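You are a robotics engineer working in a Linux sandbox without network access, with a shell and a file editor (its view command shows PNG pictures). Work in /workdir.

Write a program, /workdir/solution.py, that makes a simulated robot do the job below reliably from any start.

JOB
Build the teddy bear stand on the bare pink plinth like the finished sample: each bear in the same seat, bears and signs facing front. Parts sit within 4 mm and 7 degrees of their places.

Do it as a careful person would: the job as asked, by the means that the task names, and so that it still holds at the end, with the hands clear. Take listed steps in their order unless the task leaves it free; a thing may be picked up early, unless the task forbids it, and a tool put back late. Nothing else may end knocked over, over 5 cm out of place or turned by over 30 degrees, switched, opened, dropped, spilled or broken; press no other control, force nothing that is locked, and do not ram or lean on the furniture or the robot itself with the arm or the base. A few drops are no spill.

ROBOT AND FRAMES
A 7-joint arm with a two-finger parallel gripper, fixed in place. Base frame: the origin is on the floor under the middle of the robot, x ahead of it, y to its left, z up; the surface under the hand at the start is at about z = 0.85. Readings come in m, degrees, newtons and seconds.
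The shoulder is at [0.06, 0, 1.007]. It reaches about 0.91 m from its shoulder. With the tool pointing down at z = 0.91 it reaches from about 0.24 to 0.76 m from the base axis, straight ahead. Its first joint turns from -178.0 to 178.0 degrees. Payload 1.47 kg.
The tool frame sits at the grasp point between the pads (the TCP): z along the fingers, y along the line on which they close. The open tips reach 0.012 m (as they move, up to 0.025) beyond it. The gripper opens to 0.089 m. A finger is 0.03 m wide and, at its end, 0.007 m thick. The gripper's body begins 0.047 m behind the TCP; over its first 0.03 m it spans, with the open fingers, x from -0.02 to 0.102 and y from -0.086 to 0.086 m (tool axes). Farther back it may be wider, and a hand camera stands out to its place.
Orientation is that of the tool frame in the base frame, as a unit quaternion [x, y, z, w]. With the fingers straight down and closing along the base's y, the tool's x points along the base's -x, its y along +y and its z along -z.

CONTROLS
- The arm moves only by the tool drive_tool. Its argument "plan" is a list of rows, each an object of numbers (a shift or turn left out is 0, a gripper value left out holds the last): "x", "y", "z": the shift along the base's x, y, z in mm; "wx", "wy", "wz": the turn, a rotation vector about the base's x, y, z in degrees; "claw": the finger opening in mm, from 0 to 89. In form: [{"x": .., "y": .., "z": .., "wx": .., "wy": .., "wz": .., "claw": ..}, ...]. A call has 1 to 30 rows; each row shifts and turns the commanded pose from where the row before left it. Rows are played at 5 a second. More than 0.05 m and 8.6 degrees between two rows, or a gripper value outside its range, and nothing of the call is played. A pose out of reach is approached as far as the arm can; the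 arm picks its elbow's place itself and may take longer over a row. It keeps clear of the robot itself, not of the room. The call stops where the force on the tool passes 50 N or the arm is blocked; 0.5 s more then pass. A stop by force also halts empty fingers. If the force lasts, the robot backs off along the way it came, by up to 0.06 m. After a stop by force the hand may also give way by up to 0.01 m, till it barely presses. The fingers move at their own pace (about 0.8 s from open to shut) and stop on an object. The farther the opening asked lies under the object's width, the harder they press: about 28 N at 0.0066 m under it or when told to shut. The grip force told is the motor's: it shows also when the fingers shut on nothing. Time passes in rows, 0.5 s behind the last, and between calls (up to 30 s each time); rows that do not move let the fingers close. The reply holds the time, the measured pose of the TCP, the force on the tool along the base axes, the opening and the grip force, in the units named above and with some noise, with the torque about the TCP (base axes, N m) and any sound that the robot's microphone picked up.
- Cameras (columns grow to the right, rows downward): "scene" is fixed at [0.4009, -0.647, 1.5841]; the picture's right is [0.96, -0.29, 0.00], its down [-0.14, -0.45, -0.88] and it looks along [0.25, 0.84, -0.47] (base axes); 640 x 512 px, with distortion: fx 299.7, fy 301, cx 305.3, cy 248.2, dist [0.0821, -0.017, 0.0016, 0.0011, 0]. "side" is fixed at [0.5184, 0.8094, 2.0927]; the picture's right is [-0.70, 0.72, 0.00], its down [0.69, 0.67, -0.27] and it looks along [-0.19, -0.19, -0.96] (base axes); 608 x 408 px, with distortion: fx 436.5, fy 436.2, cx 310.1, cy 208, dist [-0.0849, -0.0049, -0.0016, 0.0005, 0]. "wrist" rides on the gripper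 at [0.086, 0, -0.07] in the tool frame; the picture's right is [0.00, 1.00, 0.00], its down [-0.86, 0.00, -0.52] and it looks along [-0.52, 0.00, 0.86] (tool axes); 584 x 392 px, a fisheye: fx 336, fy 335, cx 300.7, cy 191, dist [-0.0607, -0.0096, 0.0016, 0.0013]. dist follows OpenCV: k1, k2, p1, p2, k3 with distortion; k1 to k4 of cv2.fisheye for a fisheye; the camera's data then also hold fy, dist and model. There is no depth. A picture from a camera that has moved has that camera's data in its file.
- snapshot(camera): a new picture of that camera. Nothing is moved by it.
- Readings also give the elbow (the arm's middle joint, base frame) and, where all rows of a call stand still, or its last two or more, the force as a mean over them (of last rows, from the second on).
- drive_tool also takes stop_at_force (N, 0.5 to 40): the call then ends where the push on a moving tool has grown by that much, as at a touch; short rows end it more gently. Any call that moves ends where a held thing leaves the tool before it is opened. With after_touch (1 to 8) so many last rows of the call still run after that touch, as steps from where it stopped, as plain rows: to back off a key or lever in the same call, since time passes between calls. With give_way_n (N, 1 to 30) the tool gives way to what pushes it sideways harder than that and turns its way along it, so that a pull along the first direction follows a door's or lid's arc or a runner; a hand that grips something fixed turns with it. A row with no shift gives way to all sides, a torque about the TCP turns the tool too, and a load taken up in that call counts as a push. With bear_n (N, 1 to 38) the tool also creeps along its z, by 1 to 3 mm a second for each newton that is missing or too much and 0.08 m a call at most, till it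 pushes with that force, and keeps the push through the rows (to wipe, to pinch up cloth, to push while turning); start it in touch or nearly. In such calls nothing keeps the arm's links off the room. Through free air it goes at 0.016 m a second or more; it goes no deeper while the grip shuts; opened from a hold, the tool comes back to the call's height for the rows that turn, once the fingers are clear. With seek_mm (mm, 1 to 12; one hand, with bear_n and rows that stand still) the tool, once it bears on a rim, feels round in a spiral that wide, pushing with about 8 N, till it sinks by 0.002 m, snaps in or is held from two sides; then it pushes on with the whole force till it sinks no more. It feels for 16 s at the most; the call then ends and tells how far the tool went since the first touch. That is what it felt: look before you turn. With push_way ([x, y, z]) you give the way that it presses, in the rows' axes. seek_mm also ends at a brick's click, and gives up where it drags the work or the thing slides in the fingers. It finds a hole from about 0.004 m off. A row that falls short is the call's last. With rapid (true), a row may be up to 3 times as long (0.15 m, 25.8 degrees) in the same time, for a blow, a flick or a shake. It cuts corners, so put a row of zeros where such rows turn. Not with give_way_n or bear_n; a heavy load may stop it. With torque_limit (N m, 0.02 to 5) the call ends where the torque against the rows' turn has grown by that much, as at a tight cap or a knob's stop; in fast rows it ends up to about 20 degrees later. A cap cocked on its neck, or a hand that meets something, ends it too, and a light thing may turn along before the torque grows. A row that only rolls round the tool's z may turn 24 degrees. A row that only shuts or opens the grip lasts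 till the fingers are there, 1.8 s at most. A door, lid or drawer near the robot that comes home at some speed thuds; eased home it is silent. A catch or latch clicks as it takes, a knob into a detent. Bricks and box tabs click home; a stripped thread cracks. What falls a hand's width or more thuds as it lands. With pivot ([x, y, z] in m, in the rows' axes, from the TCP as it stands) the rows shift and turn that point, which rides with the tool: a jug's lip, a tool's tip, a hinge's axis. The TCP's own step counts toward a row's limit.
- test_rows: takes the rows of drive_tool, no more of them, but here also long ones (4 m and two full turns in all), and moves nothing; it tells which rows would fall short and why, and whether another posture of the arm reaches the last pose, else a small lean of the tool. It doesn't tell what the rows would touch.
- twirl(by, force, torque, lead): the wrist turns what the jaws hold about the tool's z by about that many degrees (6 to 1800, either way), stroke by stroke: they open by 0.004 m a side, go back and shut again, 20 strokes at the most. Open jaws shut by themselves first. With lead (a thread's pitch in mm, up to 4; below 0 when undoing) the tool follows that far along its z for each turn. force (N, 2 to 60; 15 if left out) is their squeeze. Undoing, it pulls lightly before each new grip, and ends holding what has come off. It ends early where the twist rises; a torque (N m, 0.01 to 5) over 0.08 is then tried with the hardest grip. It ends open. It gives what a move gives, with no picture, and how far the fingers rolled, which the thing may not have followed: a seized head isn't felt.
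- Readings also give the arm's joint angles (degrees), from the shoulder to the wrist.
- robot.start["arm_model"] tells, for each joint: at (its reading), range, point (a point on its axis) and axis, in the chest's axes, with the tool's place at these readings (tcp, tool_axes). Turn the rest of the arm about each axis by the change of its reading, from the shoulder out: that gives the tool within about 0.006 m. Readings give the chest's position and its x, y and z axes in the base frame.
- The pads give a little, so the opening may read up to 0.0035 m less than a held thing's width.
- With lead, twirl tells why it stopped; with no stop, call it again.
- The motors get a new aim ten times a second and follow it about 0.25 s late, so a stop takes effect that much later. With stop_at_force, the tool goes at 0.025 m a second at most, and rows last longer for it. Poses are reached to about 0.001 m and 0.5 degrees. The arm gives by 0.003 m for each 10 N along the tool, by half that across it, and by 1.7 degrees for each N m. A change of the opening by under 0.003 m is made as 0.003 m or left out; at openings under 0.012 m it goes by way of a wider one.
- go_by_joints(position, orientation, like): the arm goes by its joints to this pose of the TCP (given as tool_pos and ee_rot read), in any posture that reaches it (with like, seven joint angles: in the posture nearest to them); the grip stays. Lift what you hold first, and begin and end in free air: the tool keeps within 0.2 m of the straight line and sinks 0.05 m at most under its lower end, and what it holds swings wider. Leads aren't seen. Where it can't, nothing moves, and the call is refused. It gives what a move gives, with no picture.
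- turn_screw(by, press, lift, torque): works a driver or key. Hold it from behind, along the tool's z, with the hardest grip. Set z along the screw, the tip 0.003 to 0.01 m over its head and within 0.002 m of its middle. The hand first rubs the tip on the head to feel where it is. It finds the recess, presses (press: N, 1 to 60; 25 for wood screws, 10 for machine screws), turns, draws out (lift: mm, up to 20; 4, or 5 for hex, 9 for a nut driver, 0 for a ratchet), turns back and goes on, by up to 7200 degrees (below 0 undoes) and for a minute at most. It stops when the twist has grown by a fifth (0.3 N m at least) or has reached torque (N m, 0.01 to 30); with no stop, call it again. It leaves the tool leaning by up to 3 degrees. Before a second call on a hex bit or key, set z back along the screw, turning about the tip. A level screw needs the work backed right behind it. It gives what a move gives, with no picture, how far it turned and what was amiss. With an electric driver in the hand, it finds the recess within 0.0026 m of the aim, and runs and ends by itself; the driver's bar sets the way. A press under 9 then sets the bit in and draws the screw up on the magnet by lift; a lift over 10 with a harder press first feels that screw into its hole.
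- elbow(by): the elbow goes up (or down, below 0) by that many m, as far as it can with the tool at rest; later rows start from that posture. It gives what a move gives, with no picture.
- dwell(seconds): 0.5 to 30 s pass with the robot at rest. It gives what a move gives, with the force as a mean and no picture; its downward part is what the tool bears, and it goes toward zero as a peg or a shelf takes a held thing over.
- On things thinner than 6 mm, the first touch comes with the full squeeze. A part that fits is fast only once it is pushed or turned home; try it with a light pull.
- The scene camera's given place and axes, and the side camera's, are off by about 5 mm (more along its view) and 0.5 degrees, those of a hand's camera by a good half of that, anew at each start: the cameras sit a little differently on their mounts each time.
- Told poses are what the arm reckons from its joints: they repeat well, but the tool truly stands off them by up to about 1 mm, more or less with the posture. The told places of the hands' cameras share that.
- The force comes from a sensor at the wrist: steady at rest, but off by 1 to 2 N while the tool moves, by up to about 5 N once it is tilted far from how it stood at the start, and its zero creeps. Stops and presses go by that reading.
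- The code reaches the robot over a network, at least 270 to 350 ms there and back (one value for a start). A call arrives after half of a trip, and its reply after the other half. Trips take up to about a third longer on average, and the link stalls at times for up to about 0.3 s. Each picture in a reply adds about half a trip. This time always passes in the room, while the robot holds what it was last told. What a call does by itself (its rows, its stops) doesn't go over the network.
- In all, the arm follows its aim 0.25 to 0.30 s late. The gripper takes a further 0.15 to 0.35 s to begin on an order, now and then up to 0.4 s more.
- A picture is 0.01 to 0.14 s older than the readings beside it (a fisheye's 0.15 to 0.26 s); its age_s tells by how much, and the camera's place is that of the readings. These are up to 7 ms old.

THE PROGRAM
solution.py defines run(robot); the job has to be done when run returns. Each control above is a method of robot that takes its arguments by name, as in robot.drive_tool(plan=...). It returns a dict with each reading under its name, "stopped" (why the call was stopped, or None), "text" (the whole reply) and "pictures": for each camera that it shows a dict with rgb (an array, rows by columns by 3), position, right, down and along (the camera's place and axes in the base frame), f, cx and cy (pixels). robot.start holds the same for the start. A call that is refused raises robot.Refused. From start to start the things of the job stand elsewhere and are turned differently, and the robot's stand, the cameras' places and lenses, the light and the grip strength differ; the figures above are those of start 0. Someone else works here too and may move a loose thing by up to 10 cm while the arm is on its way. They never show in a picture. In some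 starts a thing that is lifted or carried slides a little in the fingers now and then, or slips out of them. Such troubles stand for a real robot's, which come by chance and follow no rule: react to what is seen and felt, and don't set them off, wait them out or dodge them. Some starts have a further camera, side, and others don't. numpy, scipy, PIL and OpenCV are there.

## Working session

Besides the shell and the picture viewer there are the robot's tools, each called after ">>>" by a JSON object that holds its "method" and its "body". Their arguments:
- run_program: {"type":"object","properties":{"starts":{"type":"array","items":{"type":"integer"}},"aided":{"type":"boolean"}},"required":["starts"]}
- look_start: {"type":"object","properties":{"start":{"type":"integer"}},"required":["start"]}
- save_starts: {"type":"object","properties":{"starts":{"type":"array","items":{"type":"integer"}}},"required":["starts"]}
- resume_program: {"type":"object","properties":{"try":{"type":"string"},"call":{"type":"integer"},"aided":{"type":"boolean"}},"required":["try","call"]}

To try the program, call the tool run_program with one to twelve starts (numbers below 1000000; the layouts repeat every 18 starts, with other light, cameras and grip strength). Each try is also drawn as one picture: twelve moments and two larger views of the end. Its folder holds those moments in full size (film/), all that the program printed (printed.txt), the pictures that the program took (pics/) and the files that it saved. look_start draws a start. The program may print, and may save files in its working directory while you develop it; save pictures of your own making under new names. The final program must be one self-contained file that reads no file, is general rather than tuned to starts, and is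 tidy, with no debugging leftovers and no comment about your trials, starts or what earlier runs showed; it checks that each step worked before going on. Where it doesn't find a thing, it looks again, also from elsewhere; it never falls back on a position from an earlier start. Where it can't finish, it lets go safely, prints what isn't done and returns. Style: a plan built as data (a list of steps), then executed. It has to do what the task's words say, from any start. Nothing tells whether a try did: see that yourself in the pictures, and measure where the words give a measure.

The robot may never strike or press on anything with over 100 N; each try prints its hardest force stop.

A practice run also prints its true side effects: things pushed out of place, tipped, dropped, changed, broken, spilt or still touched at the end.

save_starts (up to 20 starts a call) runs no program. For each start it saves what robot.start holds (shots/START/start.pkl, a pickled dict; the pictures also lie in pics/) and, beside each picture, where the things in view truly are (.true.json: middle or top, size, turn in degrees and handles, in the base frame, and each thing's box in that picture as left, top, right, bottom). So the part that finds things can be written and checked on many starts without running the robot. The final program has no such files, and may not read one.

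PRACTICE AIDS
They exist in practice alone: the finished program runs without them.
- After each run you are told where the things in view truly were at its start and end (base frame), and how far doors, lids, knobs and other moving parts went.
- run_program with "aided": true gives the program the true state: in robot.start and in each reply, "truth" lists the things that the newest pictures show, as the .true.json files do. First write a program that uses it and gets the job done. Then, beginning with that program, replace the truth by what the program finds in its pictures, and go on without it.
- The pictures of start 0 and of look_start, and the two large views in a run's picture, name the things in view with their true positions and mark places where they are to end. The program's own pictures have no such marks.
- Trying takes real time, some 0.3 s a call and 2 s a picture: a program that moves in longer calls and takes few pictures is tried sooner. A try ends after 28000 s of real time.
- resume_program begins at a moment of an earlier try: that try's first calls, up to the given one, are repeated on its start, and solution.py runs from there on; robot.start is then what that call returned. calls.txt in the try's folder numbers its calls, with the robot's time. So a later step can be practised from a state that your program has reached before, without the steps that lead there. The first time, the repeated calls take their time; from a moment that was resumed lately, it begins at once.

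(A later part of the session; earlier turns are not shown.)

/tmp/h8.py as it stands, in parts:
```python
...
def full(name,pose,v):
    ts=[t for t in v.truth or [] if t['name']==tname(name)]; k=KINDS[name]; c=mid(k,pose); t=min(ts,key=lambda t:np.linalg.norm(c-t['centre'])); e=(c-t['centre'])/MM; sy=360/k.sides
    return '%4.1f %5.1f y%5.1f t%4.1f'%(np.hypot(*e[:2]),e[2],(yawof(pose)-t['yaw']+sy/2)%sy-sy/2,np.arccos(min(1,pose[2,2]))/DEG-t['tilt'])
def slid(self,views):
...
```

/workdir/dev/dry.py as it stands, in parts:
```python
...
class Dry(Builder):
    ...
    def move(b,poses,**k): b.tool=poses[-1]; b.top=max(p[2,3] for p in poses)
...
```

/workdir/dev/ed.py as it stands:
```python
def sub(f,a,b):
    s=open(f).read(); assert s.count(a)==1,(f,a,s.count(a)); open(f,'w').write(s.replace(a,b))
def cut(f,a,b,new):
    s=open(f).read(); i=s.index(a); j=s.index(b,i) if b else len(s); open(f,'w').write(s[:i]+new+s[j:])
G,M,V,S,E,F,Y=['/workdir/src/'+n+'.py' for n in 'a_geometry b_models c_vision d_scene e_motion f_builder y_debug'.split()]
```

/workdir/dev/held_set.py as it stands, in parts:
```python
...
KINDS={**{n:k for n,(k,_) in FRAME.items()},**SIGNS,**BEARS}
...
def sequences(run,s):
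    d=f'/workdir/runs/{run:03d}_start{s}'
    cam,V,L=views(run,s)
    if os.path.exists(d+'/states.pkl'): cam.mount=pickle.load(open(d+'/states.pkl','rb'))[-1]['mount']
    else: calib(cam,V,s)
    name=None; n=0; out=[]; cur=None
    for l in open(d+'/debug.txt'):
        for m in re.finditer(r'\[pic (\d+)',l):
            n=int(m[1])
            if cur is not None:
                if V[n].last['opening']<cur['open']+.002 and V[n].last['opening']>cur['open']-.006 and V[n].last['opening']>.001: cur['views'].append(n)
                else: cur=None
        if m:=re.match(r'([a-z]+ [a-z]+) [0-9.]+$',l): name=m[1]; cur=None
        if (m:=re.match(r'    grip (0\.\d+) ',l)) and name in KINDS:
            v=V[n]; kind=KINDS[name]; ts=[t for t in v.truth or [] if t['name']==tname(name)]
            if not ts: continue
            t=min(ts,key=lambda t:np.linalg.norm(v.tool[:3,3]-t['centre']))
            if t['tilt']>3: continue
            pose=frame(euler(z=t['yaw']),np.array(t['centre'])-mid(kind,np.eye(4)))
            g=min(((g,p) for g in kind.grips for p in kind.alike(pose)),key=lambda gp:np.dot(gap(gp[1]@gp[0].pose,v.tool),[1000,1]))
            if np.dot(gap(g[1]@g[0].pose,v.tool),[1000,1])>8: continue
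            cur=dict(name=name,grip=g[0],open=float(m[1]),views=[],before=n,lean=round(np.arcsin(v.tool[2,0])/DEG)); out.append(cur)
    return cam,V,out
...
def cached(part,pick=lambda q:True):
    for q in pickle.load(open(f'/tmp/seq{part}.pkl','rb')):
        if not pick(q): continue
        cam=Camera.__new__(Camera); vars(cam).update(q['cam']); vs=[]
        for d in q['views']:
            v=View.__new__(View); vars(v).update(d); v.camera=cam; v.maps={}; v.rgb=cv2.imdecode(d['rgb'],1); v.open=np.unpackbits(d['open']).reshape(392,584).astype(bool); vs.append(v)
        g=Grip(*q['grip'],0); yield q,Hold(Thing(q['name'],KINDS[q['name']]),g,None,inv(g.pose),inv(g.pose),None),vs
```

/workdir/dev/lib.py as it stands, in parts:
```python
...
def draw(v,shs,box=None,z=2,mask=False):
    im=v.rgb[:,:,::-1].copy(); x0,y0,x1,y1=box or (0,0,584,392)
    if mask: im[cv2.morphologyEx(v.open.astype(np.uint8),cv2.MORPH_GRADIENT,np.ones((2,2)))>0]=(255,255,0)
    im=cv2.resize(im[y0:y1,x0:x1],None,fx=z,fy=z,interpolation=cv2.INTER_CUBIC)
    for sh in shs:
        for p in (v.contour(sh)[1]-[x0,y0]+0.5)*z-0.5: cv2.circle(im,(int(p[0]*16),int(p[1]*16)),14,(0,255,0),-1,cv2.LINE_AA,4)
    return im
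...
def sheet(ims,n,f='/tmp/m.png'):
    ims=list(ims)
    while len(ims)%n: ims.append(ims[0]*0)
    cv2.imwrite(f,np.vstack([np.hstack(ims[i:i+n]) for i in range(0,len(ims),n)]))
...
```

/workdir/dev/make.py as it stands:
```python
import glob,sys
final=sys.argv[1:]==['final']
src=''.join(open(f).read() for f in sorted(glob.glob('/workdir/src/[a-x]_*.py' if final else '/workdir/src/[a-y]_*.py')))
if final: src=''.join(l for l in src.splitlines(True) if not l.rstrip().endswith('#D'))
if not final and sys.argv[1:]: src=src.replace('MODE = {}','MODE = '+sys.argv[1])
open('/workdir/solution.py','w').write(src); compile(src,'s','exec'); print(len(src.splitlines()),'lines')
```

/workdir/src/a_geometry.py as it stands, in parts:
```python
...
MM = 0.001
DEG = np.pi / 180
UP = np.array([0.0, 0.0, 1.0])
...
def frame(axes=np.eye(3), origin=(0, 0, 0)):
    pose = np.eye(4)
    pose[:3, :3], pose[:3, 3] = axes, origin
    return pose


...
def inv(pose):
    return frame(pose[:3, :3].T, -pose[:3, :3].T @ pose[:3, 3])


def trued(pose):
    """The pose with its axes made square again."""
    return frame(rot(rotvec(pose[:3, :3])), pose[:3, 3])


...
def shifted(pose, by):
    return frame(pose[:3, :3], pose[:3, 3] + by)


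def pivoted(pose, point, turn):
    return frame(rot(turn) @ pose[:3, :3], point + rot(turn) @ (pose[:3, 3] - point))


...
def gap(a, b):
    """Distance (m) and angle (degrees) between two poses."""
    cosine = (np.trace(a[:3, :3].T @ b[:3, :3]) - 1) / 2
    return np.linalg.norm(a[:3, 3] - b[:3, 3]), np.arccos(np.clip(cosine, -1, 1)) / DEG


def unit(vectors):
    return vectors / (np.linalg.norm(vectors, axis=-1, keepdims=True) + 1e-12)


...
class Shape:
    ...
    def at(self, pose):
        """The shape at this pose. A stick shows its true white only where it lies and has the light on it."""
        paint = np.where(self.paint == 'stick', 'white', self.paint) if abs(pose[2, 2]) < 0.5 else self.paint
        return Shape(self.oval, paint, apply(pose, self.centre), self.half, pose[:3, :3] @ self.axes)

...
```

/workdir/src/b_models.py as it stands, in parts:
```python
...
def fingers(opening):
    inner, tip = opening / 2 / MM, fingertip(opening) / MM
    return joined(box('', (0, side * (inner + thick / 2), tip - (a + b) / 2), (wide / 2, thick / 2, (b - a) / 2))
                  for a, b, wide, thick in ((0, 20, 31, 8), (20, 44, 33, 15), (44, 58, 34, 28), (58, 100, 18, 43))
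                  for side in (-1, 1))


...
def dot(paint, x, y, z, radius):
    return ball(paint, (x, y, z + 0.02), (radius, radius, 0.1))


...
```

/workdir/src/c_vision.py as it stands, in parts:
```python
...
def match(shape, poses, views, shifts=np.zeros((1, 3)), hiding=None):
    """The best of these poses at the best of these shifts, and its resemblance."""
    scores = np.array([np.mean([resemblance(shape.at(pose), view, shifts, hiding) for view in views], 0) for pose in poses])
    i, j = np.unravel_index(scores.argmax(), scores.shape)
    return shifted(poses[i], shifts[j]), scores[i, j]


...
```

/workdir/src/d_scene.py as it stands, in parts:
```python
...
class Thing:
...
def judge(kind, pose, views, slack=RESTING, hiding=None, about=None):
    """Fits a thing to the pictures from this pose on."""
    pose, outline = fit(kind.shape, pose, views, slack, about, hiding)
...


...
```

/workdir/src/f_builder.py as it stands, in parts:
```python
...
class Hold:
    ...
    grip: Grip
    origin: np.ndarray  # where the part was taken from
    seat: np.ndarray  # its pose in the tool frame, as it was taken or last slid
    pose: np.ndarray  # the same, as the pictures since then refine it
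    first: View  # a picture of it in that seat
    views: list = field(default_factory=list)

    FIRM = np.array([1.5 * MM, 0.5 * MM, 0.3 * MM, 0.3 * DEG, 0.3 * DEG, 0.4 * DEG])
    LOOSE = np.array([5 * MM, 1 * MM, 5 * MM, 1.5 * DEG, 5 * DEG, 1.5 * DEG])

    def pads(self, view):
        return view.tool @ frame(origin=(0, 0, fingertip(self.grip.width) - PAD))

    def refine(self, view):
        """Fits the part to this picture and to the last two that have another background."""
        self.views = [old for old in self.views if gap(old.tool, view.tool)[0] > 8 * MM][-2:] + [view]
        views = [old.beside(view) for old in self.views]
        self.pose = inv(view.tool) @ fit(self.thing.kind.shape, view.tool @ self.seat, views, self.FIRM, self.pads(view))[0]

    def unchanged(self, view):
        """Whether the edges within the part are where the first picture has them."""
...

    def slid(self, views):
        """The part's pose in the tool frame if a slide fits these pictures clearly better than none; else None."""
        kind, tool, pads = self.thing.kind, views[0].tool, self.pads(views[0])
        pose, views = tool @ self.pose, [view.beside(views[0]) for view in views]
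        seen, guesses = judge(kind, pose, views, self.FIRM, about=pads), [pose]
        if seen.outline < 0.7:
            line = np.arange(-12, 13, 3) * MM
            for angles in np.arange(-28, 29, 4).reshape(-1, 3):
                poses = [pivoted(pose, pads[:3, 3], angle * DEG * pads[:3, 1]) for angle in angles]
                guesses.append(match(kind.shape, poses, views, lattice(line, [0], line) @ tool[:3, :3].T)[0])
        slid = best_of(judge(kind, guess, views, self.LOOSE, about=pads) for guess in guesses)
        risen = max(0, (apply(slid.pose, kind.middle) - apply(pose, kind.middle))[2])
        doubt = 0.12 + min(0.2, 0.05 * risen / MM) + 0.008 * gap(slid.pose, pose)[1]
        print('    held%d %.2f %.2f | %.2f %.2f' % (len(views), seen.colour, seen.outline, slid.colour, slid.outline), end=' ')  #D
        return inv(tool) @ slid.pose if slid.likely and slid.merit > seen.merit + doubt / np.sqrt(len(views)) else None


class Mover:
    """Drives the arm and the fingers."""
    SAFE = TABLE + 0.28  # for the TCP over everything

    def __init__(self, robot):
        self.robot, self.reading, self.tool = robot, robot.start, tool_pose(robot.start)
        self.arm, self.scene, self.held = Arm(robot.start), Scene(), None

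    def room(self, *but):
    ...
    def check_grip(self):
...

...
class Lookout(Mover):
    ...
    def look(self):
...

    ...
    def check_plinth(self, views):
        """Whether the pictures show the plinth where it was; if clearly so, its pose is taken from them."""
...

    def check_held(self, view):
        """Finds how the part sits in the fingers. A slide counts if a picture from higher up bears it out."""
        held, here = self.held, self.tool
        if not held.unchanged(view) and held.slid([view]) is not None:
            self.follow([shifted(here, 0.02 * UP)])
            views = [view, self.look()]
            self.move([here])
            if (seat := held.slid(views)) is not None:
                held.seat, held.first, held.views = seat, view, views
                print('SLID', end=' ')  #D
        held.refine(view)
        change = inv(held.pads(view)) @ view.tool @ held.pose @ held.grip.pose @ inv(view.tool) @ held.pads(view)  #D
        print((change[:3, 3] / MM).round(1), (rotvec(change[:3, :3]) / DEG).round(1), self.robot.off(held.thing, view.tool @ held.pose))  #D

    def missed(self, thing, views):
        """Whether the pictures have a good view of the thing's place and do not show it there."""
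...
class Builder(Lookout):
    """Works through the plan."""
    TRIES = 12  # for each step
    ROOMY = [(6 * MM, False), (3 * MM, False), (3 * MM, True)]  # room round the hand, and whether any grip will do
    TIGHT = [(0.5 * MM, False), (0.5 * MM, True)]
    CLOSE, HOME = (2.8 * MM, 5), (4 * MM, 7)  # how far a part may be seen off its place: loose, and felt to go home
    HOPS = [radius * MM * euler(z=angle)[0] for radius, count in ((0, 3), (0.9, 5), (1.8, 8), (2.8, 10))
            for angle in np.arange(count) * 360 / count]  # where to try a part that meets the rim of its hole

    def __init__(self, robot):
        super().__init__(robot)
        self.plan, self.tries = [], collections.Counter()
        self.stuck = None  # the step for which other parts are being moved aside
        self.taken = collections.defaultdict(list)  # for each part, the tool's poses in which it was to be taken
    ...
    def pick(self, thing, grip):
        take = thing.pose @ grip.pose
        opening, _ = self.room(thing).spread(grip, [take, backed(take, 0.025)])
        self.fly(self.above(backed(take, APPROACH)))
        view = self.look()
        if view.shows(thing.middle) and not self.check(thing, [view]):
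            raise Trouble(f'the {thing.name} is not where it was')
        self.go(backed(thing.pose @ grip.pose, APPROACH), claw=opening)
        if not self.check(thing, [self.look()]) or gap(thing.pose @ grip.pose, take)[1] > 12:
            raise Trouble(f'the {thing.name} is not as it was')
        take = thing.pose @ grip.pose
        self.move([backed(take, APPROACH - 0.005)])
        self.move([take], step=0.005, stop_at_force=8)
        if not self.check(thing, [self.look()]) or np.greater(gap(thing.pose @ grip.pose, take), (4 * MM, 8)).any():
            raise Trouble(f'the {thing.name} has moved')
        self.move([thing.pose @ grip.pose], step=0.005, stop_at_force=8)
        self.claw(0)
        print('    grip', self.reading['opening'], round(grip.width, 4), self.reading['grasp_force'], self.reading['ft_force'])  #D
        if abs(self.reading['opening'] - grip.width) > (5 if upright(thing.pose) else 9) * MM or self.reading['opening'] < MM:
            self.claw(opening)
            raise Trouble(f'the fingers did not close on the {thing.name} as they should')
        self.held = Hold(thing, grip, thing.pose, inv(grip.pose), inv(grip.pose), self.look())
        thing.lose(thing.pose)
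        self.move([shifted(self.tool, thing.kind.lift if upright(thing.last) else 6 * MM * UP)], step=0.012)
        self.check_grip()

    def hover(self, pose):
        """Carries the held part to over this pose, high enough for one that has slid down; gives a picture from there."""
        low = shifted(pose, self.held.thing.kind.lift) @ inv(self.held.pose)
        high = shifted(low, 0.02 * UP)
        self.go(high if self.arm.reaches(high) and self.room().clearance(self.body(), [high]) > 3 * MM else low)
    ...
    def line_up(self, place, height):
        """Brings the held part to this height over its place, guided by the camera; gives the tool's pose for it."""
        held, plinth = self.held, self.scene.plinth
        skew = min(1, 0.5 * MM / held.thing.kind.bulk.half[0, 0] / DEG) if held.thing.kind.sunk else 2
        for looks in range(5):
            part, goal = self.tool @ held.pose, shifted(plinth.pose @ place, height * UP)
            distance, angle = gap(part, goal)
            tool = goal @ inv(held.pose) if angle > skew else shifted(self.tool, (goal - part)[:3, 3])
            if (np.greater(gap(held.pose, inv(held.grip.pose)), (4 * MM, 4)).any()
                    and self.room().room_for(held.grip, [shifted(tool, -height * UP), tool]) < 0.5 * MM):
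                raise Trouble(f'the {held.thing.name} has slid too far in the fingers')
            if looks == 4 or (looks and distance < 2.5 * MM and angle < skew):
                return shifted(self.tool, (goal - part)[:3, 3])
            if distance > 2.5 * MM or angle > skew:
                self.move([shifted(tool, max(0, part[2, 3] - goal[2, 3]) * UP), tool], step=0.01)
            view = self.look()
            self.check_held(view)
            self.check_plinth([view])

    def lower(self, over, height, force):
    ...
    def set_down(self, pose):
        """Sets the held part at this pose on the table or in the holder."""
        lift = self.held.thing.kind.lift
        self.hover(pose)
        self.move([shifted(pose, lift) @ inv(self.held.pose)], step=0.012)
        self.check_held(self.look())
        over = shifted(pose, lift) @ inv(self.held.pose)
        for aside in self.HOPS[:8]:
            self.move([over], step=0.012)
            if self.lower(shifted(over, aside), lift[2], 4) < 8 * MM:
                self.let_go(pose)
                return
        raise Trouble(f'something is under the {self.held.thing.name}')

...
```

```bash
cd /workdir && export OMP_NUM_THREADS=1 OPENBLAS_NUM_THREADS=1 && cat > /tmp/e.py <<'E'
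exec(open('/workdir/dev/ed.py').read())
cut(F,"    def slid(self, views):","class Mover:",'''    def reseat(self, view):
        """Finds the part anew after a slide. It may have sunk or swung between the pads, and a round head may have turned."""
        kind, pose, (_, across, _, middle) = self.thing.kind, view.tool @ self.pose, self.pads(view)[:3].T
        about = frame(np.array([unit(np.cross(across, UP)), across, UP]).T, middle)
        slack = np.array([1 * MM, 1 * MM, 3 * MM, 1 * DEG, 2 * DEG, (0.5 if kind.sunk else 5) * DEG])

        def worth(seen):
            return seen.merit - np.dot(gap(seen.pose, pose), [3, 0.004])
        sightings = []
        for drop in np.r_[0:9:3, 9:45:5] * MM:
            poses = [pivoted(shifted(pose, -drop * UP), middle, angle * DEG * across) for angle in (0, -8, 8, -16, 16)]
            guess = max(poses, key=lambda guess: match(kind.shape, [guess], [view])[1] - 0.01 * gap(guess, pose)[1])
            sightings.append(judge(kind, guess, [view], slack, about=trued(about)))
        self.pose = self.seat = inv(view.tool) @ max(sightings, key=worth).pose
        self.first, self.views = view, []
        print('SLID %.2f %.2f' % (max(sightings, key=worth).colour, max(sightings, key=worth).outline), end=' ')  #D


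''')
sub(F,"""    LOOSE = np.array([5 * MM, 1 * MM, 5 * MM, 1.5 * DEG, 5 * DEG, 1.5 * DEG])
""","")
cut(F,"    def check_held(self, view):","        change = inv(held.pads",'''    def look_held(self):
        """A picture, from which it is also taken how the part sits in the fingers."""
        self.check_grip()
        held, view = self.held, self.look()
        if not held.unchanged(view):
            held.reseat(view)
        held.refine(view)
''')
sub(F,"""view.tool @ held.pose))  #D
""","""view.tool @ held.pose))  #D
        return view
""")
sub(F,"""        self.check_grip()
        view = self.look()
        self.check_held(view)
        return view

    def line_up""","""        return self.look_held()

    def line_up""")
sub(F,"""tool], step=0.01)
            view = self.look()
            self.check_held(view)
            self.check_plinth([view])
""","""tool], step=0.005, stop_at_force=8)
            self.check_plinth([self.look_held()])
""")
sub(F,"""        self.move([shifted(pose, lift) @ inv(self.held.pose)], step=0.012)
        self.check_held(self.look())
""","""        self.move([shifted(pose, lift) @ inv(self.held.pose)], step=0.005, stop_at_force=8)
        self.look_held()
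""")
sub(F,"CLOSE, HOME = (2.8 * MM, 5)","CLOSE, HOME = (2.8 * MM, 4.5)")
E
python /tmp/e.py; sed -i "s/>cur\['open'\]-.006/>cur['open']-.009/" dev/held_set.py; cat > /tmp/t.py <<'E'
exec(open('/workdir/dev/held_set.py').read())
exec(open('/tmp/h8.py').read().split('def slid')[0].split('\n',1)[1])
cam,V,seqs=sequences(33,42); q=[q for q in seqs if 169 in q['views']][0]; print(q['views'])
h=Hold(Thing(q['name'],KINDS[q['name']]),q['grip'],None,inv(q['grip'].pose),inv(q['grip'].pose),V[q['views'][0]])
v=V[169]; t=time.time(); print(h.unchanged(v)); h.reseat(v); h.refine(v); print(full(q['name'],v.tool@h.pose,v),time.time()-t)
sheet([draw(V[168],[],None,1),draw(v,[h.thing.kind.shape.at(v.tool@h.pose)],None,1)],2)
for q,h,vs in cached('S'):
    v=vs[1]; h.reseat(v); h.refine(v); print(q['id'],q['name'].ljust(11),full(q['name'],v.tool@h.pose,v))
E
python /tmp/t.py
```

```text
[168, 169, 170, 171, 172]
    same [5 1] 0.19 False
SLID 0.34 0.82  2.7  -4.3 y  0.4 t 0.0 0.2931528091430664
SLID 0.55 0.48 (25, 7, 89) red bear     0.9   0.6 y  0.6 t-0.3
SLID 0.28 0.96 (25, 12, 167) sale sign    2.6  -1.2 y  0.2 t-0.9
SLID 0.57 0.69 (27, 0, 119) brown bear   0.3   0.2 y -0.8 t-0.2
SLID 0.49 0.88 (27, 7, 90) white bear   0.7  -0.4 y  0.7 t-0.7
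SLID 0.36 0.83 (27, 12, 36) sale sign    1.2   2.3 y  0.5 t 0.5
SLID 0.58 0.90 (27, 12, 106) tall post    3.4 -10.6 y  0.5 t 1.7
SLID 0.59 0.75 (28, 4, 55) red bear     0.6  -0.5 y  0.2 t-0.4
SLID 0.55 0.92 (28, 4, 307) square step  1.2  -0.0 y  0.0 t-1.1
SLID 0.51 0.96 (28, 6, 103) long step    1.4  -0.7 y -0.4 t 0.3
SLID 0.51 0.51 (28, 6, 118) red bear     2.2  -1.4 y -4.9 t-5.0
SLID 0.32 0.89 (28, 10, 29) left post    0.5   1.2 y  0.1 t 0.5
SLID 0.54 0.75 (28, 10, 290) yellow bear  1.0  -1.2 y  0.9 t 0.5
SLID 0.64 0.87 (30, 20, 141) square step  0.4   0.3 y -0.1 t 0.3
SLID 0.01 0.53 (30, 33, 40) sale sign    1.1   1.0 y -0.3 t 0.4
SLID 0.61 0.73 (30, 33, 210) square step  0.5   2.1 y  0.9 t-3.3
SLID 0.45 0.42 (30, 35, 53) yellow bear  0.3  -0.3 y -0.1 t-0.2
SLID 0.66 0.93 (31, 4, 122) square step  1.5  -0.8 y -0.1 t 0.5
SLID 0.60 0.74 (31, 4, 146) brown bear   0.8  -0.6 y -1.2 t-0.6
SLID 0.33 0.91 (31, 6, 28) left post    1.7  -0.4 y  0.0 t 0.5
SLID 0.57 0.91 (31, 7, 139) tall post    1.4  -2.4 y -0.2 t 0.5
SLID 0.62 0.62 (31, 12, 117) brown bear   0.4  -3.0 y  5.1 t 0.0
SLID 0.65 0.62 (31, 12, 124) brown bear   1.6  -3.7 y -3.3 t-1.8
SLID 0.15 0.91 (31, 33, 40) sale sign    2.0   3.2 y  0.2 t 0.3
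SLID 0.51 0.88 (31, 33, 93) pink bear    0.7   0.8 y  0.8 t-0.5
SLID 0.13 0.68 (32, 1, 109) sale sign    2.7  -6.9 y  0.1 t 2.0
SLID 0.30 1.00 (32, 5, 45) left post    3.0  -4.1 y  0.4 t 1.5
SLID 0.70 0.87 (32, 10, 132) square step  1.2  -0.3 y  0.0 t-0.2
SLID 0.61 0.39 (32, 10, 140) brown bear   0.3  -1.5 y  1.6 t-3.4
SLID 0.40 0.91 (33, 37, 53) long step    1.4   0.4 y -0.1 t-0.2
SLID 0.53 0.49 (33, 37, 63) yellow bear  0.7   0.9 y -0.5 t-0.1
SLID 0.61 0.93 (33, 37, 94) pink bear    0.6   0.1 y -0.6 t 1.1
SLID 0.27 0.87 (33, 37, 102) white bear   0.6  -0.3 y -0.2 t 0.8
SLID 0.23 0.85 (33, 38, 41) heart sign   1.4   2.9 y  0.3 t 1.2
SLID 0.59 0.75 (33, 38, 159) red bear     0.9   1.1 y -0.1 t 0.3
SLID 0.22 0.83 (33, 38, 176) white bear   0.5   0.8 y  0.2 t-0.5
SLID 0.24 0.84 (33, 39, 41) heart sign   0.3   1.9 y -0.1 t 1.2
SLID 0.39 0.95 (33, 40, 42) long step    1.4   0.8 y -0.3 t 0.1
SLID 0.56 0.74 (33, 42, 129) red bear     1.3   0.4 y  1.3 t 0.3
SLID 0.49 0.90 (33, 42, 145) pink bear    0.9   1.3 y -0.8 t 0.1
SLID 0.64 0.92 (33, 42, 187) square step  0.8   0.3 y -0.3 t-0.4
SLID 0.33 0.89 (33, 47, 83) white bear   0.2  -0.0 y -0.6 t-0.7
```

```bash
cd /workdir && python dev/make.py && grep -n "^MODE" solution.py
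```

```text
1986 lines
1963:MODE = {}
```

>>> {"method": "run_program", "body": {"starts": [48,49,50,51,52,53,56,60,61,68,69,70], "aided": true}}

```text
start 48: the program ran to its end; ended at 709 s after 410 calls; force stops 0; side effects: none; picture: runs/034_start48/film.png
truly, at the start (base frame, m): bear stand plinth middle [0.31, 0.428, 0.863], turned -42.0 degrees; short post middle [0.182, 0.553, 0.887], turned -74.0 degrees; short post middle [0.176, 0.725, 0.887], turned -83.0 degrees; tall post middle [0.112, 0.643, 0.92], turned -45.0 degrees; long step middle [0.045, 0.576, 0.856], turned -46.0 degrees; square step middle [0.704, 0.08, 0.856], turned 2.0 degrees; heart sign middle [0.189, 0.651, 0.936], turned -45.0 degrees; sale sign middle [0.121, 0.719, 0.943], turned -45.0 degrees; pocket bear middle [0.543, 0.1, 0.887], turned -37.0 degrees; pocket bear middle [0.565, 0.272, 0.887], turned -33.0 degrees; pocket bear middle [0.4, 0.236, 0.887], turned -24.0 degrees; pocket bear middle [0.663, 0.227, 0.887], turned -71.0 degrees; pocket bear middle [0.476, 0.191, 0.887], turned -51.0 degrees; pocket bear middle [0.457, 0.301, 0.887], turned -54.0 degrees; post holder middle [0.132, 0.663, 0.862], turned -45.0 degrees
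truly, at the end (base frame, m): bear stand plinth middle [0.31, 0.428, 0.863], turned -42.0 degrees; short post middle [0.249, 0.488, 0.895], turned -132.0 degrees; short post middle [0.376, 0.374, 0.895], turned 138.0 degrees; tall post middle [0.354, 0.478, 0.922], turned -41.0 degrees; long step middle [0.312, 0.431, 0.927], turned -42.0 degrees; square step middle [0.354, 0.478, 0.982], turned 49.0 degrees; heart sign middle [0.283, 0.549, 0.938], turned -42.0 degrees; sale sign middle [0.433, 0.415, 0.945], turned -42.0 degrees; pocket bear middle [0.353, 0.478, 1.025], turned -42.0 degrees; pocket bear middle [0.284, 0.456, 0.97], turned -42.0 degrees; pocket bear middle [0.34, 0.405, 0.97], turned -41.0 degrees; pocket bear middle [0.211, 0.438, 0.913], turned -42.0 degrees; pocket bear middle [0.27, 0.383, 0.913], turned -42.0 degrees; pocket bear middle [0.329, 0.33, 0.913], turned -41.0 degrees; post holder middle [0.132, 0.663, 0.862], turned -45.0 degrees; little teddy bear middle [0.539, 0.495, 0.907]
The stand is built.
cpu 82 pics 141 None

start 49: the program ran to its end; ended at 741 s after 418 calls; force stops 0; side effects: none; picture: runs/034_start49/film.png
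truly, at the start (base frame, m): bear stand plinth middle [0.289, 0.436, 0.863], turned -46.0 degrees; short post middle [0.047, 0.75, 0.887], turned 94.0 degrees; short post middle [0.405, 0.524, 0.887], turned -121.0 degrees; tall post middle [0.127, 0.634, 0.92], turned -50.0 degrees; long step middle [0.006, 0.589, 0.856], turned -44.0 degrees; square step middle [0.721, 0.1, 0.856], turned 113.0 degrees; heart sign middle [0.204, 0.636, 0.936], turned -50.0 degrees; sale sign middle [0.142, 0.71, 0.943], turned -50.0 degrees; pocket bear middle [0.566, 0.129, 0.887], turned -44.0 degrees; pocket bear middle [0.581, 0.273, 0.887], turned -45.0 degrees; pocket bear middle [0.43, 0.238, 0.887], turned -20.0 degrees; pocket bear middle [0.637, 0.188, 0.887], turned -47.0 degrees; pocket bear middle [0.492, 0.174, 0.887], turned -148.0 degrees; pocket bear middle [0.516, 0.383, 0.887], turned -54.0 degrees
truly, at the end (base frame, m): bear stand plinth middle [0.289, 0.436, 0.863], turned -46.0 degrees; short post middle [0.351, 0.377, 0.895], turned 134.0 degrees; short post middle [0.233, 0.499, 0.895], turned -136.0 degrees; tall post middle [0.337, 0.481, 0.922], turned -46.0 degrees; long step middle [0.292, 0.439, 0.927], turned -46.0 degrees; square step middle [0.337, 0.482, 0.982], turned 134.0 degrees; heart sign middle [0.272, 0.557, 0.938], turned -46.0 degrees; sale sign middle [0.41, 0.413, 0.945], turned -46.0 degrees; pocket bear middle [0.337, 0.481, 1.025], turned -46.0 degrees; pocket bear middle [0.265, 0.465, 0.97], turned -46.0 degrees; pocket bear middle [0.319, 0.411, 0.97], turned -45.0 degrees; pocket bear middle [0.191, 0.452, 0.913], turned -45.0 degrees; pocket bear middle [0.246, 0.394, 0.913], turned -47.0 degrees; pocket bear middle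 [0.301, 0.337, 0.913], turned -46.0 degrees; post holder middle [0.148, 0.652, 0.862], turned -50.0 degrees; little teddy bear middle [0.539, 0.495, 0.907]
The stand is built.
cpu 105 pics 143 None

start 50: the program ran to its end; ended at 704 s after 411 calls; force stops 0; side effects: none; picture: runs/034_start50/film.png
truly, at the start (base frame, m): bear stand plinth middle [0.326, 0.43, 0.863], turned -45.0 degrees; short post middle [0.111, 0.514, 0.887], turned -132.0 degrees; short post middle [0.381, 0.689, 0.887], turned -166.0 degrees; tall post middle [0.168, 0.637, 0.92], turned -46.0 degrees; long step middle [0.119, 0.586, 0.856], turned -44.0 degrees; square step middle [0.702, -0.026, 0.856], turned -68.0 degrees; heart sign middle [0.244, 0.645, 0.936], turned -46.0 degrees; sale sign middle [0.177, 0.713, 0.943], turned -46.0 degrees; pocket bear middle [0.64, 0.111, 0.887], turned -37.0 degrees; pocket bear middle [0.617, 0.256, 0.887], turned -20.0 degrees; pocket bear middle [0.462, 0.256, 0.887], turned -128.0 degrees; pocket bear middle [0.708, 0.192, 0.887], turned -21.0 degrees; pocket bear middle [0.522, 0.188, 0.887], turned -170.0 degrees; pocket bear middle [0.52, 0.364, 0.887], turned -47.0 degrees; post holder middle [0.187, 0.657, 0.862], turned -46.0 degrees
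truly, at the end (base frame, m): bear stand plinth middle [0.326, 0.43, 0.863], turned -45.0 degrees; short post middle [0.389, 0.373, 0.895], turned -134.0 degrees; short post middle [0.268, 0.493, 0.895], turned 135.0 degrees; tall post middle [0.372, 0.477, 0.922], turned -45.0 degrees; long step middle [0.329, 0.433, 0.927], turned -45.0 degrees; square step middle [0.372, 0.477, 0.982], turned -44.0 degrees; heart sign middle [0.305, 0.552, 0.938], turned -45.0 degrees; sale sign middle [0.448, 0.411, 0.945], turned -45.0 degrees; pocket bear middle [0.372, 0.477, 1.025], turned -45.0 degrees; pocket bear middle [0.3, 0.459, 0.97], turned -44.0 degrees; pocket bear middle [0.355, 0.406, 0.97], turned -45.0 degrees; pocket bear middle [0.227, 0.444, 0.913], turned -44.0 degrees; pocket bear middle [0.283, 0.387, 0.913], turned -45.0 degrees; pocket bear middle [0.339, 0.331, 0.913], turned -44.0 degrees; post holder middle [0.188, 0.657, 0.862], turned -46.0 degrees; little teddy bear middle [0.609, 0.495, 0.907]
The stand is built.
cpu 98 pics 140 None

start 51: the program ran to its end; ended at 2403 s after 1201 calls; force stops 0; side effects: bs brown on the floor; picture: runs/034_start51/film.png
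truly, at the start (base frame, m): bear stand plinth middle [0.278, 0.417, 0.863], turned -49.0 degrees; short post middle [0.095, 0.724, 0.887], turned -177.0 degrees; short post middle [-0.063, 0.537, 0.887], turned 151.0 degrees; tall post middle [0.066, 0.609, 0.92], turned -46.0 degrees; long step middle [0.013, 0.55, 0.856], turned -44.0 degrees; square step middle [0.709, -0.033, 0.856], turned -57.0 degrees; heart sign middle [0.143, 0.616, 0.936], turned -46.0 degrees; sale sign middle [0.076, 0.685, 0.943], turned -46.0 degrees; pocket bear middle [0.524, 0.024, 0.887], turned -27.0 degrees; pocket bear middle [0.534, 0.233, 0.887], turned -152.0 degrees; pocket bear middle [0.384, 0.22, 0.887], turned -31.0 degrees; pocket bear middle [0.579, 0.151, 0.887], turned 160.0 degrees; pocket bear middle [0.452, 0.159, 0.887], turned -80.0 degrees; pocket bear middle [0.482, 0.326, 0.887], turned -50.0 degrees; post holder middle [0.086, 0.628, 0.862], turned -46.0 degrees
truly, at the end (base frame, m): bear stand plinth middle [0.278, 0.417, 0.863], turned -49.0 degrees; short post middle [0.336, 0.355, 0.895], turned 41.0 degrees; short post middle [0.226, 0.484, 0.895], turned 131.0 degrees; tall post middle [0.328, 0.46, 0.922], turned -49.0 degrees; long step middle [0.28, 0.42, 0.927], turned -49.0 degrees; square step middle [0.328, 0.46, 0.982], turned 40.0 degrees; heart sign middle [0.267, 0.54, 0.938], turned -50.0 degrees; sale sign middle [0.398, 0.388, 0.945], turned -49.0 degrees; pocket bear middle [0.341, -0.377, 0.022], turned 166.0 degrees; pocket bear middle [0.257, 0.447, 0.97], turned -51.0 degrees; pocket bear middle [0.305, 0.39, 0.97], turned -49.0 degrees; pocket bear middle [0.18, 0.438, 0.913], turned -50.0 degrees; pocket bear middle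 [0.232, 0.378, 0.913], turned -49.0 degrees; pocket bear middle [0.285, 0.317, 0.913], turned -49.0 degrees; tester cap middle [0.75, 0.212, 0.951], turned -45.0 degrees
SystemExit: cap
cpu 523 pics 385 SystemExit('cap')

start 52: the program ran to its end; ended at 677 s after 381 calls; force stops 0; side effects: none; picture: runs/034_start52/film.png
truly, at the start (base frame, m): bear stand plinth middle [0.457, 0.386, 0.863], turned -47.0 degrees; short post middle [0.237, 0.744, 0.887], turned -180.0 degrees; short post middle [0.273, 0.361, 0.887], turned 164.0 degrees; tall post middle [0.284, 0.58, 0.92], turned -58.0 degrees; long step middle [0.165, 0.55, 0.856], turned -47.0 degrees; square step middle [0.737, 0.092, 0.856], turned -166.0 degrees; heart sign middle [0.36, 0.572, 0.936], turned -58.0 degrees; sale sign middle [0.309, 0.653, 0.943], turned -58.0 degrees; pocket bear middle [0.672, 0.017, 0.887], turned -23.0 degrees; pocket bear middle [0.693, 0.218, 0.887], turned -62.0 degrees; pocket bear middle [0.523, 0.155, 0.887], turned -29.0 degrees; pocket bear middle [0.814, 0.173, 0.887], turned -76.0 degrees; pocket bear middle [0.61, 0.092, 0.887], turned -41.0 degrees; pocket bear middle [0.589, 0.24, 0.887], turned -107.0 degrees; post holder middle [0.307, 0.595, 0.862], turned -58.0 degrees
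truly, at the end (base frame, m): bear stand plinth middle [0.457, 0.386, 0.863], turned -47.0 degrees; short post middle [0.401, 0.451, 0.895], turned 133.0 degrees; short post middle [0.518, 0.326, 0.895], turned 132.0 degrees; tall post middle [0.505, 0.43, 0.922], turned -47.0 degrees; long step middle [0.46, 0.388, 0.927], turned -47.0 degrees; square step middle [0.505, 0.431, 0.982], turned -137.0 degrees; heart sign middle [0.441, 0.508, 0.938], turned -47.0 degrees; sale sign middle [0.578, 0.361, 0.945], turned -47.0 degrees; pocket bear middle [0.505, 0.43, 1.025], turned -47.0 degrees; pocket bear middle [0.433, 0.416, 0.97], turned -48.0 degrees; pocket bear middle [0.485, 0.36, 0.97], turned -47.0 degrees; pocket bear middle [0.358, 0.404, 0.913], turned -47.0 degrees; pocket bear middle [0.414, 0.345, 0.913], turned -46.0 degrees; pocket bear middle [0.467, 0.287, 0.913], turned -48.0 degrees; little teddy bear middle [0.68, 0.424, 0.907]; post holder middle [0.307, 0.595, 0.862], turned -58.0 degrees
The stand is built.
cpu 83 pics 131 None

start 53: the program ran to its end; ended at 692 s after 395 calls; force stops 0; side effects: none; picture: runs/034_start53/film.png
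truly, at the start (base frame, m): bear stand plinth middle [0.284, 0.44, 0.863], turned -45.0 degrees; short post middle [0.213, 0.729, 0.887], turned 140.0 degrees; short post middle [0.319, 0.671, 0.887], turned 65.0 degrees; tall post middle [0.092, 0.65, 0.92], turned -42.0 degrees; long step middle [0.032, 0.605, 0.856], turned -46.0 degrees; square step middle [0.654, 0.025, 0.856], turned 32.0 degrees; heart sign middle [0.168, 0.662, 0.936], turned -42.0 degrees; sale sign middle [0.097, 0.727, 0.943], turned -42.0 degrees; pocket bear middle [0.543, 0.119, 0.887], turned -34.0 degrees; pocket bear middle [0.532, 0.247, 0.887], turned -3.0 degrees; pocket bear middle [0.38, 0.214, 0.887], turned -50.0 degrees; pocket bear middle [0.633, 0.142, 0.887], turned -46.0 degrees; pocket bear middle [0.468, 0.168, 0.887], turned -76.0 degrees; pocket bear middle [0.439, 0.313, 0.887], turned -56.0 degrees; post holder middle [0.111, 0.671, 0.862], turned -42.0 degrees
truly, at the end (base frame, m): bear stand plinth middle [0.284, 0.44, 0.863], turned -45.0 degrees; short post middle [0.346, 0.382, 0.895], turned -136.0 degrees; short post middle [0.226, 0.504, 0.895], turned 45.0 degrees; tall post middle [0.331, 0.486, 0.922], turned -46.0 degrees; long step middle [0.286, 0.443, 0.927], turned -45.0 degrees; square step middle [0.331, 0.487, 0.982], turned 44.0 degrees; heart sign middle [0.265, 0.562, 0.938], turned -46.0 degrees; sale sign middle [0.405, 0.42, 0.945], turned -46.0 degrees; pocket bear middle [0.33, 0.487, 1.025], turned -45.0 degrees; pocket bear middle [0.259, 0.47, 0.97], turned -45.0 degrees; pocket bear middle [0.312, 0.416, 0.97], turned -44.0 degrees; pocket bear middle [0.184, 0.455, 0.913], turned -45.0 degrees; pocket bear middle [0.241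, 0.398, 0.913], turned -45.0 degrees; pocket bear middle [0.297, 0.341, 0.913], turned -45.0 degrees; post holder middle [0.111, 0.671, 0.862], turned -42.0 degrees; little teddy bear middle [0.539, 0.495, 0.907]
The stand is built.
cpu 92 pics 136 None

start 56: the program ran to its end; ended at 700 s after 392 calls; force stops 0; side effects: none; picture: runs/034_start56/film.png
truly, at the start (base frame, m): bear stand plinth middle [0.482, 0.166, 0.863], turned -92.0 degrees; short post middle [0.654, 0.171, 0.887], turned 0.0 degrees; short post middle [0.474, 0.559, 0.887], turned -108.0 degrees; tall post middle [0.475, 0.425, 0.92], turned -93.0 degrees; long step middle [0.398, 0.441, 0.856], turned -92.0 degrees; square step middle [0.428, -0.365, 0.856], turned -55.0 degrees; heart sign middle [0.532, 0.374, 0.936], turned -93.0 degrees; sale sign middle [0.537, 0.47, 0.943], turned -93.0 degrees; pocket bear middle [0.373, -0.271, 0.887], turned -85.0 degrees; pocket bear middle [0.566, -0.161, 0.887], turned -83.0 degrees; pocket bear middle [0.398, -0.028, 0.887], turned -63.0 degrees; pocket bear middle [0.527, -0.247, 0.887], turned -78.0 degrees; pocket bear middle [0.484, -0.15, 0.887], turned -88.0 degrees; pocket bear middle [0.552, -0.067, 0.887], turned 80.0 degrees; post holder middle [0.503, 0.424, 0.862], turned -93.0 degrees
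truly, at the end (base frame, m): bear stand plinth middle [0.482, 0.166, 0.863], turned -92.0 degrees; short post middle [0.489, 0.252, 0.895], turned -1.0 degrees; short post middle [0.484, 0.081, 0.895], turned -92.0 degrees; tall post middle [0.548, 0.165, 0.922], turned -92.0 degrees; long step middle [0.486, 0.167, 0.927], turned -92.0 degrees; square step middle [0.548, 0.165, 0.982], turned -2.0 degrees; heart sign middle [0.557, 0.264, 0.938], turned -92.0 degrees; sale sign middle [0.551, 0.065, 0.945], turned -92.0 degrees; pocket bear middle [0.548, 0.164, 1.025], turned -92.0 degrees; pocket bear middle [0.486, 0.204, 0.97], turned -92.0 degrees; pocket bear middle [0.486, 0.129, 0.97], turned -92.0 degrees; pocket bear middle [0.424, 0.249, 0.913], turned -92.0 degrees; pocket bear middle [0.422, 0.168, 0.913], turned -92.0 degrees; pocket bear middle [0.419, 0.088, 0.913], turned -92.0 degrees; post holder middle [0.503, 0.424, 0.862], turned -93.0 degrees; little teddy bear middle [0.681, 0.019, 0.907]
The stand is built.
cpu 76 pics 134 None

start 60: the program ran to its end; ended at 658 s after 372 calls; force stops 0; side effects: none; picture: runs/034_start60/film.png
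truly, at the start (base frame, m): bear stand plinth middle [0.426, 0.361, 0.863], turned -52.0 degrees; short post middle [0.147, 0.474, 0.887], turned 40.0 degrees; short post middle [0.434, 0.582, 0.887], turned -35.0 degrees; tall post middle [0.25, 0.557, 0.92], turned -42.0 degrees; long step middle [0.189, 0.515, 0.856], turned -44.0 degrees; square step middle [0.728, -0.034, 0.856], turned -154.0 degrees; heart sign middle [0.326, 0.57, 0.936], turned -42.0 degrees; sale sign middle [0.255, 0.634, 0.943], turned -42.0 degrees; pocket bear middle [0.697, 0.064, 0.887], turned 144.0 degrees; pocket bear middle [0.67, 0.172, 0.887], turned -13.0 degrees; pocket bear middle [0.534, 0.154, 0.887], turned -28.0 degrees; pocket bear middle [0.78, 0.135, 0.887], turned -81.0 degrees; pocket bear middle [0.608, 0.103, 0.887], turned -68.0 degrees; pocket bear middle [0.583, 0.234, 0.887], turned -48.0 degrees; little teddy bear middle [0.68, 0.424, 0.907]
truly, at the end (base frame, m): bear stand plinth middle [0.426, 0.361, 0.863], turned -52.0 degrees; short post middle [0.482, 0.296, 0.895], turned 38.0 degrees; short post middle [0.377, 0.431, 0.895], turned -52.0 degrees; tall post middle [0.478, 0.401, 0.922], turned -52.0 degrees; long step middle [0.43, 0.363, 0.927], turned -52.0 degrees; square step middle [0.478, 0.401, 0.982], turned -142.0 degrees; heart sign middle [0.421, 0.484, 0.938], turned -52.0 degrees; sale sign middle [0.544, 0.325, 0.945], turned -52.0 degrees; pocket bear middle [0.478, 0.401, 1.025], turned -52.0 degrees; pocket bear middle [0.406, 0.393, 0.97], turned -50.0 degrees; pocket bear middle [0.452, 0.333, 0.97], turned -52.0 degrees; pocket bear middle [0.33, 0.387, 0.913], turned -53.0 degrees; pocket bear middle [0.379, 0.324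, 0.913], turned -53.0 degrees; pocket bear middle [0.428, 0.26, 0.913], turned -52.0 degrees; post holder middle [0.269, 0.578, 0.862], turned -42.0 degrees; little teddy bear middle [0.68, 0.424, 0.907]
The stand is built.
cpu 75 pics 127 None

start 61: the program ran to its end; ended at 845 s after 489 calls; force stops 0; side effects: none; picture: runs/034_start61/film.png
truly, at the start (base frame, m): bear stand plinth middle [0.384, 0.334, 0.863], turned -137.0 degrees; short post middle [0.24, 0.374, 0.887], turned 49.0 degrees; short post middle [0.341, 0.522, 0.887], turned 106.0 degrees; tall post middle [0.204, 0.585, 0.92], turned -49.0 degrees; long step middle [0.138, 0.488, 0.856], turned -50.0 degrees; square step middle [0.811, 0.171, 0.856], turned 28.0 degrees; heart sign middle [0.28, 0.589, 0.936], turned -49.0 degrees; sale sign middle [0.217, 0.661, 0.943], turned -49.0 degrees; pocket bear middle [0.675, -0.027, 0.887], turned -36.0 degrees; pocket bear middle [0.673, 0.172, 0.887], turned -88.0 degrees; pocket bear middle [0.483, 0.173, 0.887], turned -85.0 degrees; pocket bear middle [0.75, 0.044, 0.887], turned -62.0 degrees; pocket bear middle [0.625, 0.082, 0.887], turned -44.0 degrees; pocket bear middle [0.566, 0.228, 0.887], turned -78.0 degrees; post holder middle [0.225, 0.604, 0.862], turned -49.0 degrees; little teddy bear middle [0.311, 0.72, 0.904]
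truly, at the end (base frame, m): bear stand plinth middle [0.384, 0.334, 0.863], turned -137.0 degrees; short post middle [0.324, 0.274, 0.895], turned 43.0 degrees; short post middle [0.449, 0.39, 0.895], turned 43.0 degrees; tall post middle [0.429, 0.286, 0.922], turned -137.0 degrees; long step middle [0.387, 0.331, 0.927], turned -137.0 degrees; square step middle [0.429, 0.286, 0.982], turned 133.0 degrees; heart sign middle [0.506, 0.349, 0.938], turned -137.0 degrees; sale sign middle [0.359, 0.214, 0.945], turned -137.0 degrees; pocket bear middle [0.428, 0.286, 1.025], turned -137.0 degrees; pocket bear middle [0.414, 0.358, 0.97], turned -137.0 degrees; pocket bear middle [0.359, 0.305, 0.97], turned -137.0 degrees; pocket bear middle [0.402, 0.432, 0.913], turned -138.0 degrees; pocket bear middle [0.343, 0.379, 0.913], turned -136.0 degrees; pocket bear middle [0.284, 0.325, 0.913], turned -138.0 degrees; post holder middle [0.225, 0.604, 0.862], turned -49.0 degrees; little teddy bear middle [0.645, 0.389, 0.907]
The stand is built.
cpu 97 pics 167 None

start 68: the program ran to its end; ended at 735 s after 422 calls; force stops 0; side effects: none; picture: runs/034_start68/film.png
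truly, at the start (base frame, m): bear stand plinth middle [0.326, 0.43, 0.863], turned -45.0 degrees; short post middle [0.111, 0.514, 0.887], turned -132.0 degrees; short post middle [0.381, 0.689, 0.887], turned -166.0 degrees; tall post middle [0.168, 0.637, 0.92], turned -46.0 degrees; long step middle [0.119, 0.586, 0.856], turned -44.0 degrees; square step middle [0.702, -0.026, 0.856], turned -68.0 degrees; heart sign middle [0.244, 0.645, 0.936], turned -46.0 degrees; sale sign middle [0.177, 0.713, 0.943], turned -46.0 degrees; pocket bear middle [0.64, 0.111, 0.887], turned -37.0 degrees; pocket bear middle [0.617, 0.256, 0.887], turned -20.0 degrees; pocket bear middle [0.462, 0.256, 0.887], turned -128.0 degrees; pocket bear middle [0.708, 0.192, 0.887], turned -21.0 degrees; pocket bear middle [0.522, 0.188, 0.887], turned -170.0 degrees; pocket bear middle [0.52, 0.364, 0.887], turned -47.0 degrees; post holder middle [0.187, 0.657, 0.862], turned -46.0 degrees
truly, at the end (base frame, m): bear stand plinth middle [0.326, 0.43, 0.863], turned -45.0 degrees; short post middle [0.269, 0.493, 0.895], turned -135.0 degrees; short post middle [0.389, 0.373, 0.895], turned 135.0 degrees; tall post middle [0.372, 0.477, 0.922], turned -45.0 degrees; long step middle [0.329, 0.433, 0.927], turned -45.0 degrees; square step middle [0.372, 0.477, 0.982], turned -45.0 degrees; heart sign middle [0.305, 0.552, 0.938], turned -45.0 degrees; sale sign middle [0.448, 0.411, 0.945], turned -45.0 degrees; pocket bear middle [0.372, 0.477, 1.025], turned -44.0 degrees; pocket bear middle [0.301, 0.46, 0.97], turned -44.0 degrees; pocket bear middle [0.356, 0.406, 0.97], turned -46.0 degrees; pocket bear middle [0.227, 0.444, 0.913], turned -45.0 degrees; pocket bear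 middle [0.284, 0.388, 0.913], turned -45.0 degrees; pocket bear middle [0.34, 0.331, 0.913], turned -45.0 degrees; post holder middle [0.187, 0.657, 0.862], turned -46.0 degrees; little teddy bear middle [0.275, 0.826, 0.904]
The stand is built.
cpu 89 pics 144 None

start 69: the program ran to its end; ended at 708 s after 399 calls; force stops 0; side effects: none; picture: runs/034_start69/film.png
truly, at the start (base frame, m): bear stand plinth middle [0.278, 0.417, 0.863], turned -49.0 degrees; short post middle [0.095, 0.724, 0.887], turned -177.0 degrees; short post middle [-0.064, 0.537, 0.887], turned 151.0 degrees; tall post middle [0.066, 0.609, 0.92], turned -46.0 degrees; long step middle [0.013, 0.55, 0.856], turned -44.0 degrees; square step middle [0.709, -0.033, 0.856], turned -57.0 degrees; heart sign middle [0.142, 0.616, 0.936], turned -46.0 degrees; sale sign middle [0.076, 0.685, 0.943], turned -46.0 degrees; pocket bear middle [0.524, 0.025, 0.887], turned -27.0 degrees; pocket bear middle [0.533, 0.233, 0.887], turned -152.0 degrees; pocket bear middle [0.384, 0.22, 0.887], turned -31.0 degrees; pocket bear middle [0.579, 0.151, 0.887], turned 160.0 degrees; pocket bear middle [0.452, 0.16, 0.887], turned -80.0 degrees; pocket bear middle [0.482, 0.327, 0.887], turned -50.0 degrees; little teddy bear middle [0.503, 0.46, 0.907]; little teddy bear middle [0.635, 0.343, 0.907]
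truly, at the end (base frame, m): bear stand plinth middle [0.278, 0.417, 0.863], turned -49.0 degrees; short post middle [0.336, 0.355, 0.895], turned 40.0 degrees; short post middle [0.226, 0.484, 0.895], turned 130.0 degrees; tall post middle [0.327, 0.46, 0.922], turned -49.0 degrees; long step middle [0.28, 0.42, 0.927], turned -50.0 degrees; square step middle [0.328, 0.46, 0.982], turned 41.0 degrees; heart sign middle [0.267, 0.54, 0.938], turned -50.0 degrees; sale sign middle [0.397, 0.388, 0.945], turned -50.0 degrees; pocket bear middle [0.327, 0.46, 1.025], turned -49.0 degrees; pocket bear middle [0.256, 0.448, 0.97], turned -49.0 degrees; pocket bear middle [0.306, 0.39, 0.97], turned -48.0 degrees; pocket bear middle [0.18, 0.438, 0.913], turned -49.0 degrees; pocket bear middle [0.232, 0.378, 0.913], turned -48.0 degrees; pocket bear middle [0.285, 0.316, 0.913], turned -49.0 degrees; post holder middle [0.086, 0.628, 0.862], turned -46.0 degrees; little teddy bear middle [0.503, 0.46, 0.907]
The stand is built.
cpu 84 pics 136 None

start 70: the program ran to its end; ended at 670 s after 392 calls; force stops 0; side effects: none; picture: runs/034_start70/film.png
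truly, at the start (base frame, m): bear stand plinth middle [0.457, 0.386, 0.863], turned -47.0 degrees; short post middle [0.237, 0.744, 0.887], turned -180.0 degrees; short post middle [0.273, 0.361, 0.887], turned 164.0 degrees; tall post middle [0.284, 0.58, 0.92], turned -58.0 degrees; long step middle [0.165, 0.55, 0.856], turned -47.0 degrees; square step middle [0.737, 0.092, 0.856], turned -166.0 degrees; heart sign middle [0.36, 0.572, 0.936], turned -58.0 degrees; sale sign middle [0.309, 0.653, 0.943], turned -58.0 degrees; pocket bear middle [0.672, 0.017, 0.887], turned -23.0 degrees; pocket bear middle [0.693, 0.218, 0.887], turned -62.0 degrees; pocket bear middle [0.523, 0.155, 0.887], turned -29.0 degrees; pocket bear middle [0.814, 0.173, 0.887], turned -76.0 degrees; pocket bear middle [0.61, 0.092, 0.887], turned -41.0 degrees; pocket bear middle [0.589, 0.24, 0.887], turned -107.0 degrees; post holder middle [0.307, 0.595, 0.862], turned -58.0 degrees; little teddy bear middle [0.346, 0.755, 0.904]
truly, at the end (base frame, m): bear stand plinth middle [0.457, 0.386, 0.863], turned -47.0 degrees; short post middle [0.402, 0.45, 0.895], turned 133.0 degrees; short post middle [0.518, 0.326, 0.895], turned 133.0 degrees; tall post middle [0.506, 0.431, 0.922], turned -47.0 degrees; long step middle [0.46, 0.389, 0.927], turned -47.0 degrees; square step middle [0.506, 0.431, 0.982], turned -137.0 degrees; heart sign middle [0.442, 0.508, 0.938], turned -47.0 degrees; sale sign middle [0.578, 0.361, 0.945], turned -47.0 degrees; pocket bear middle [0.505, 0.43, 1.025], turned -47.0 degrees; pocket bear middle [0.433, 0.416, 0.97], turned -47.0 degrees; pocket bear middle [0.484, 0.36, 0.97], turned -46.0 degrees; pocket bear middle [0.358, 0.403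, 0.913], turned -48.0 degrees; pocket bear middle [0.413, 0.344, 0.913], turned -46.0 degrees; pocket bear middle [0.468, 0.287, 0.913], turned -48.0 degrees; little teddy bear middle [0.68, 0.424, 0.907]; post holder middle [0.307, 0.595, 0.862], turned -58.0 degrees
The stand is built.
cpu 93 pics 135 None
```

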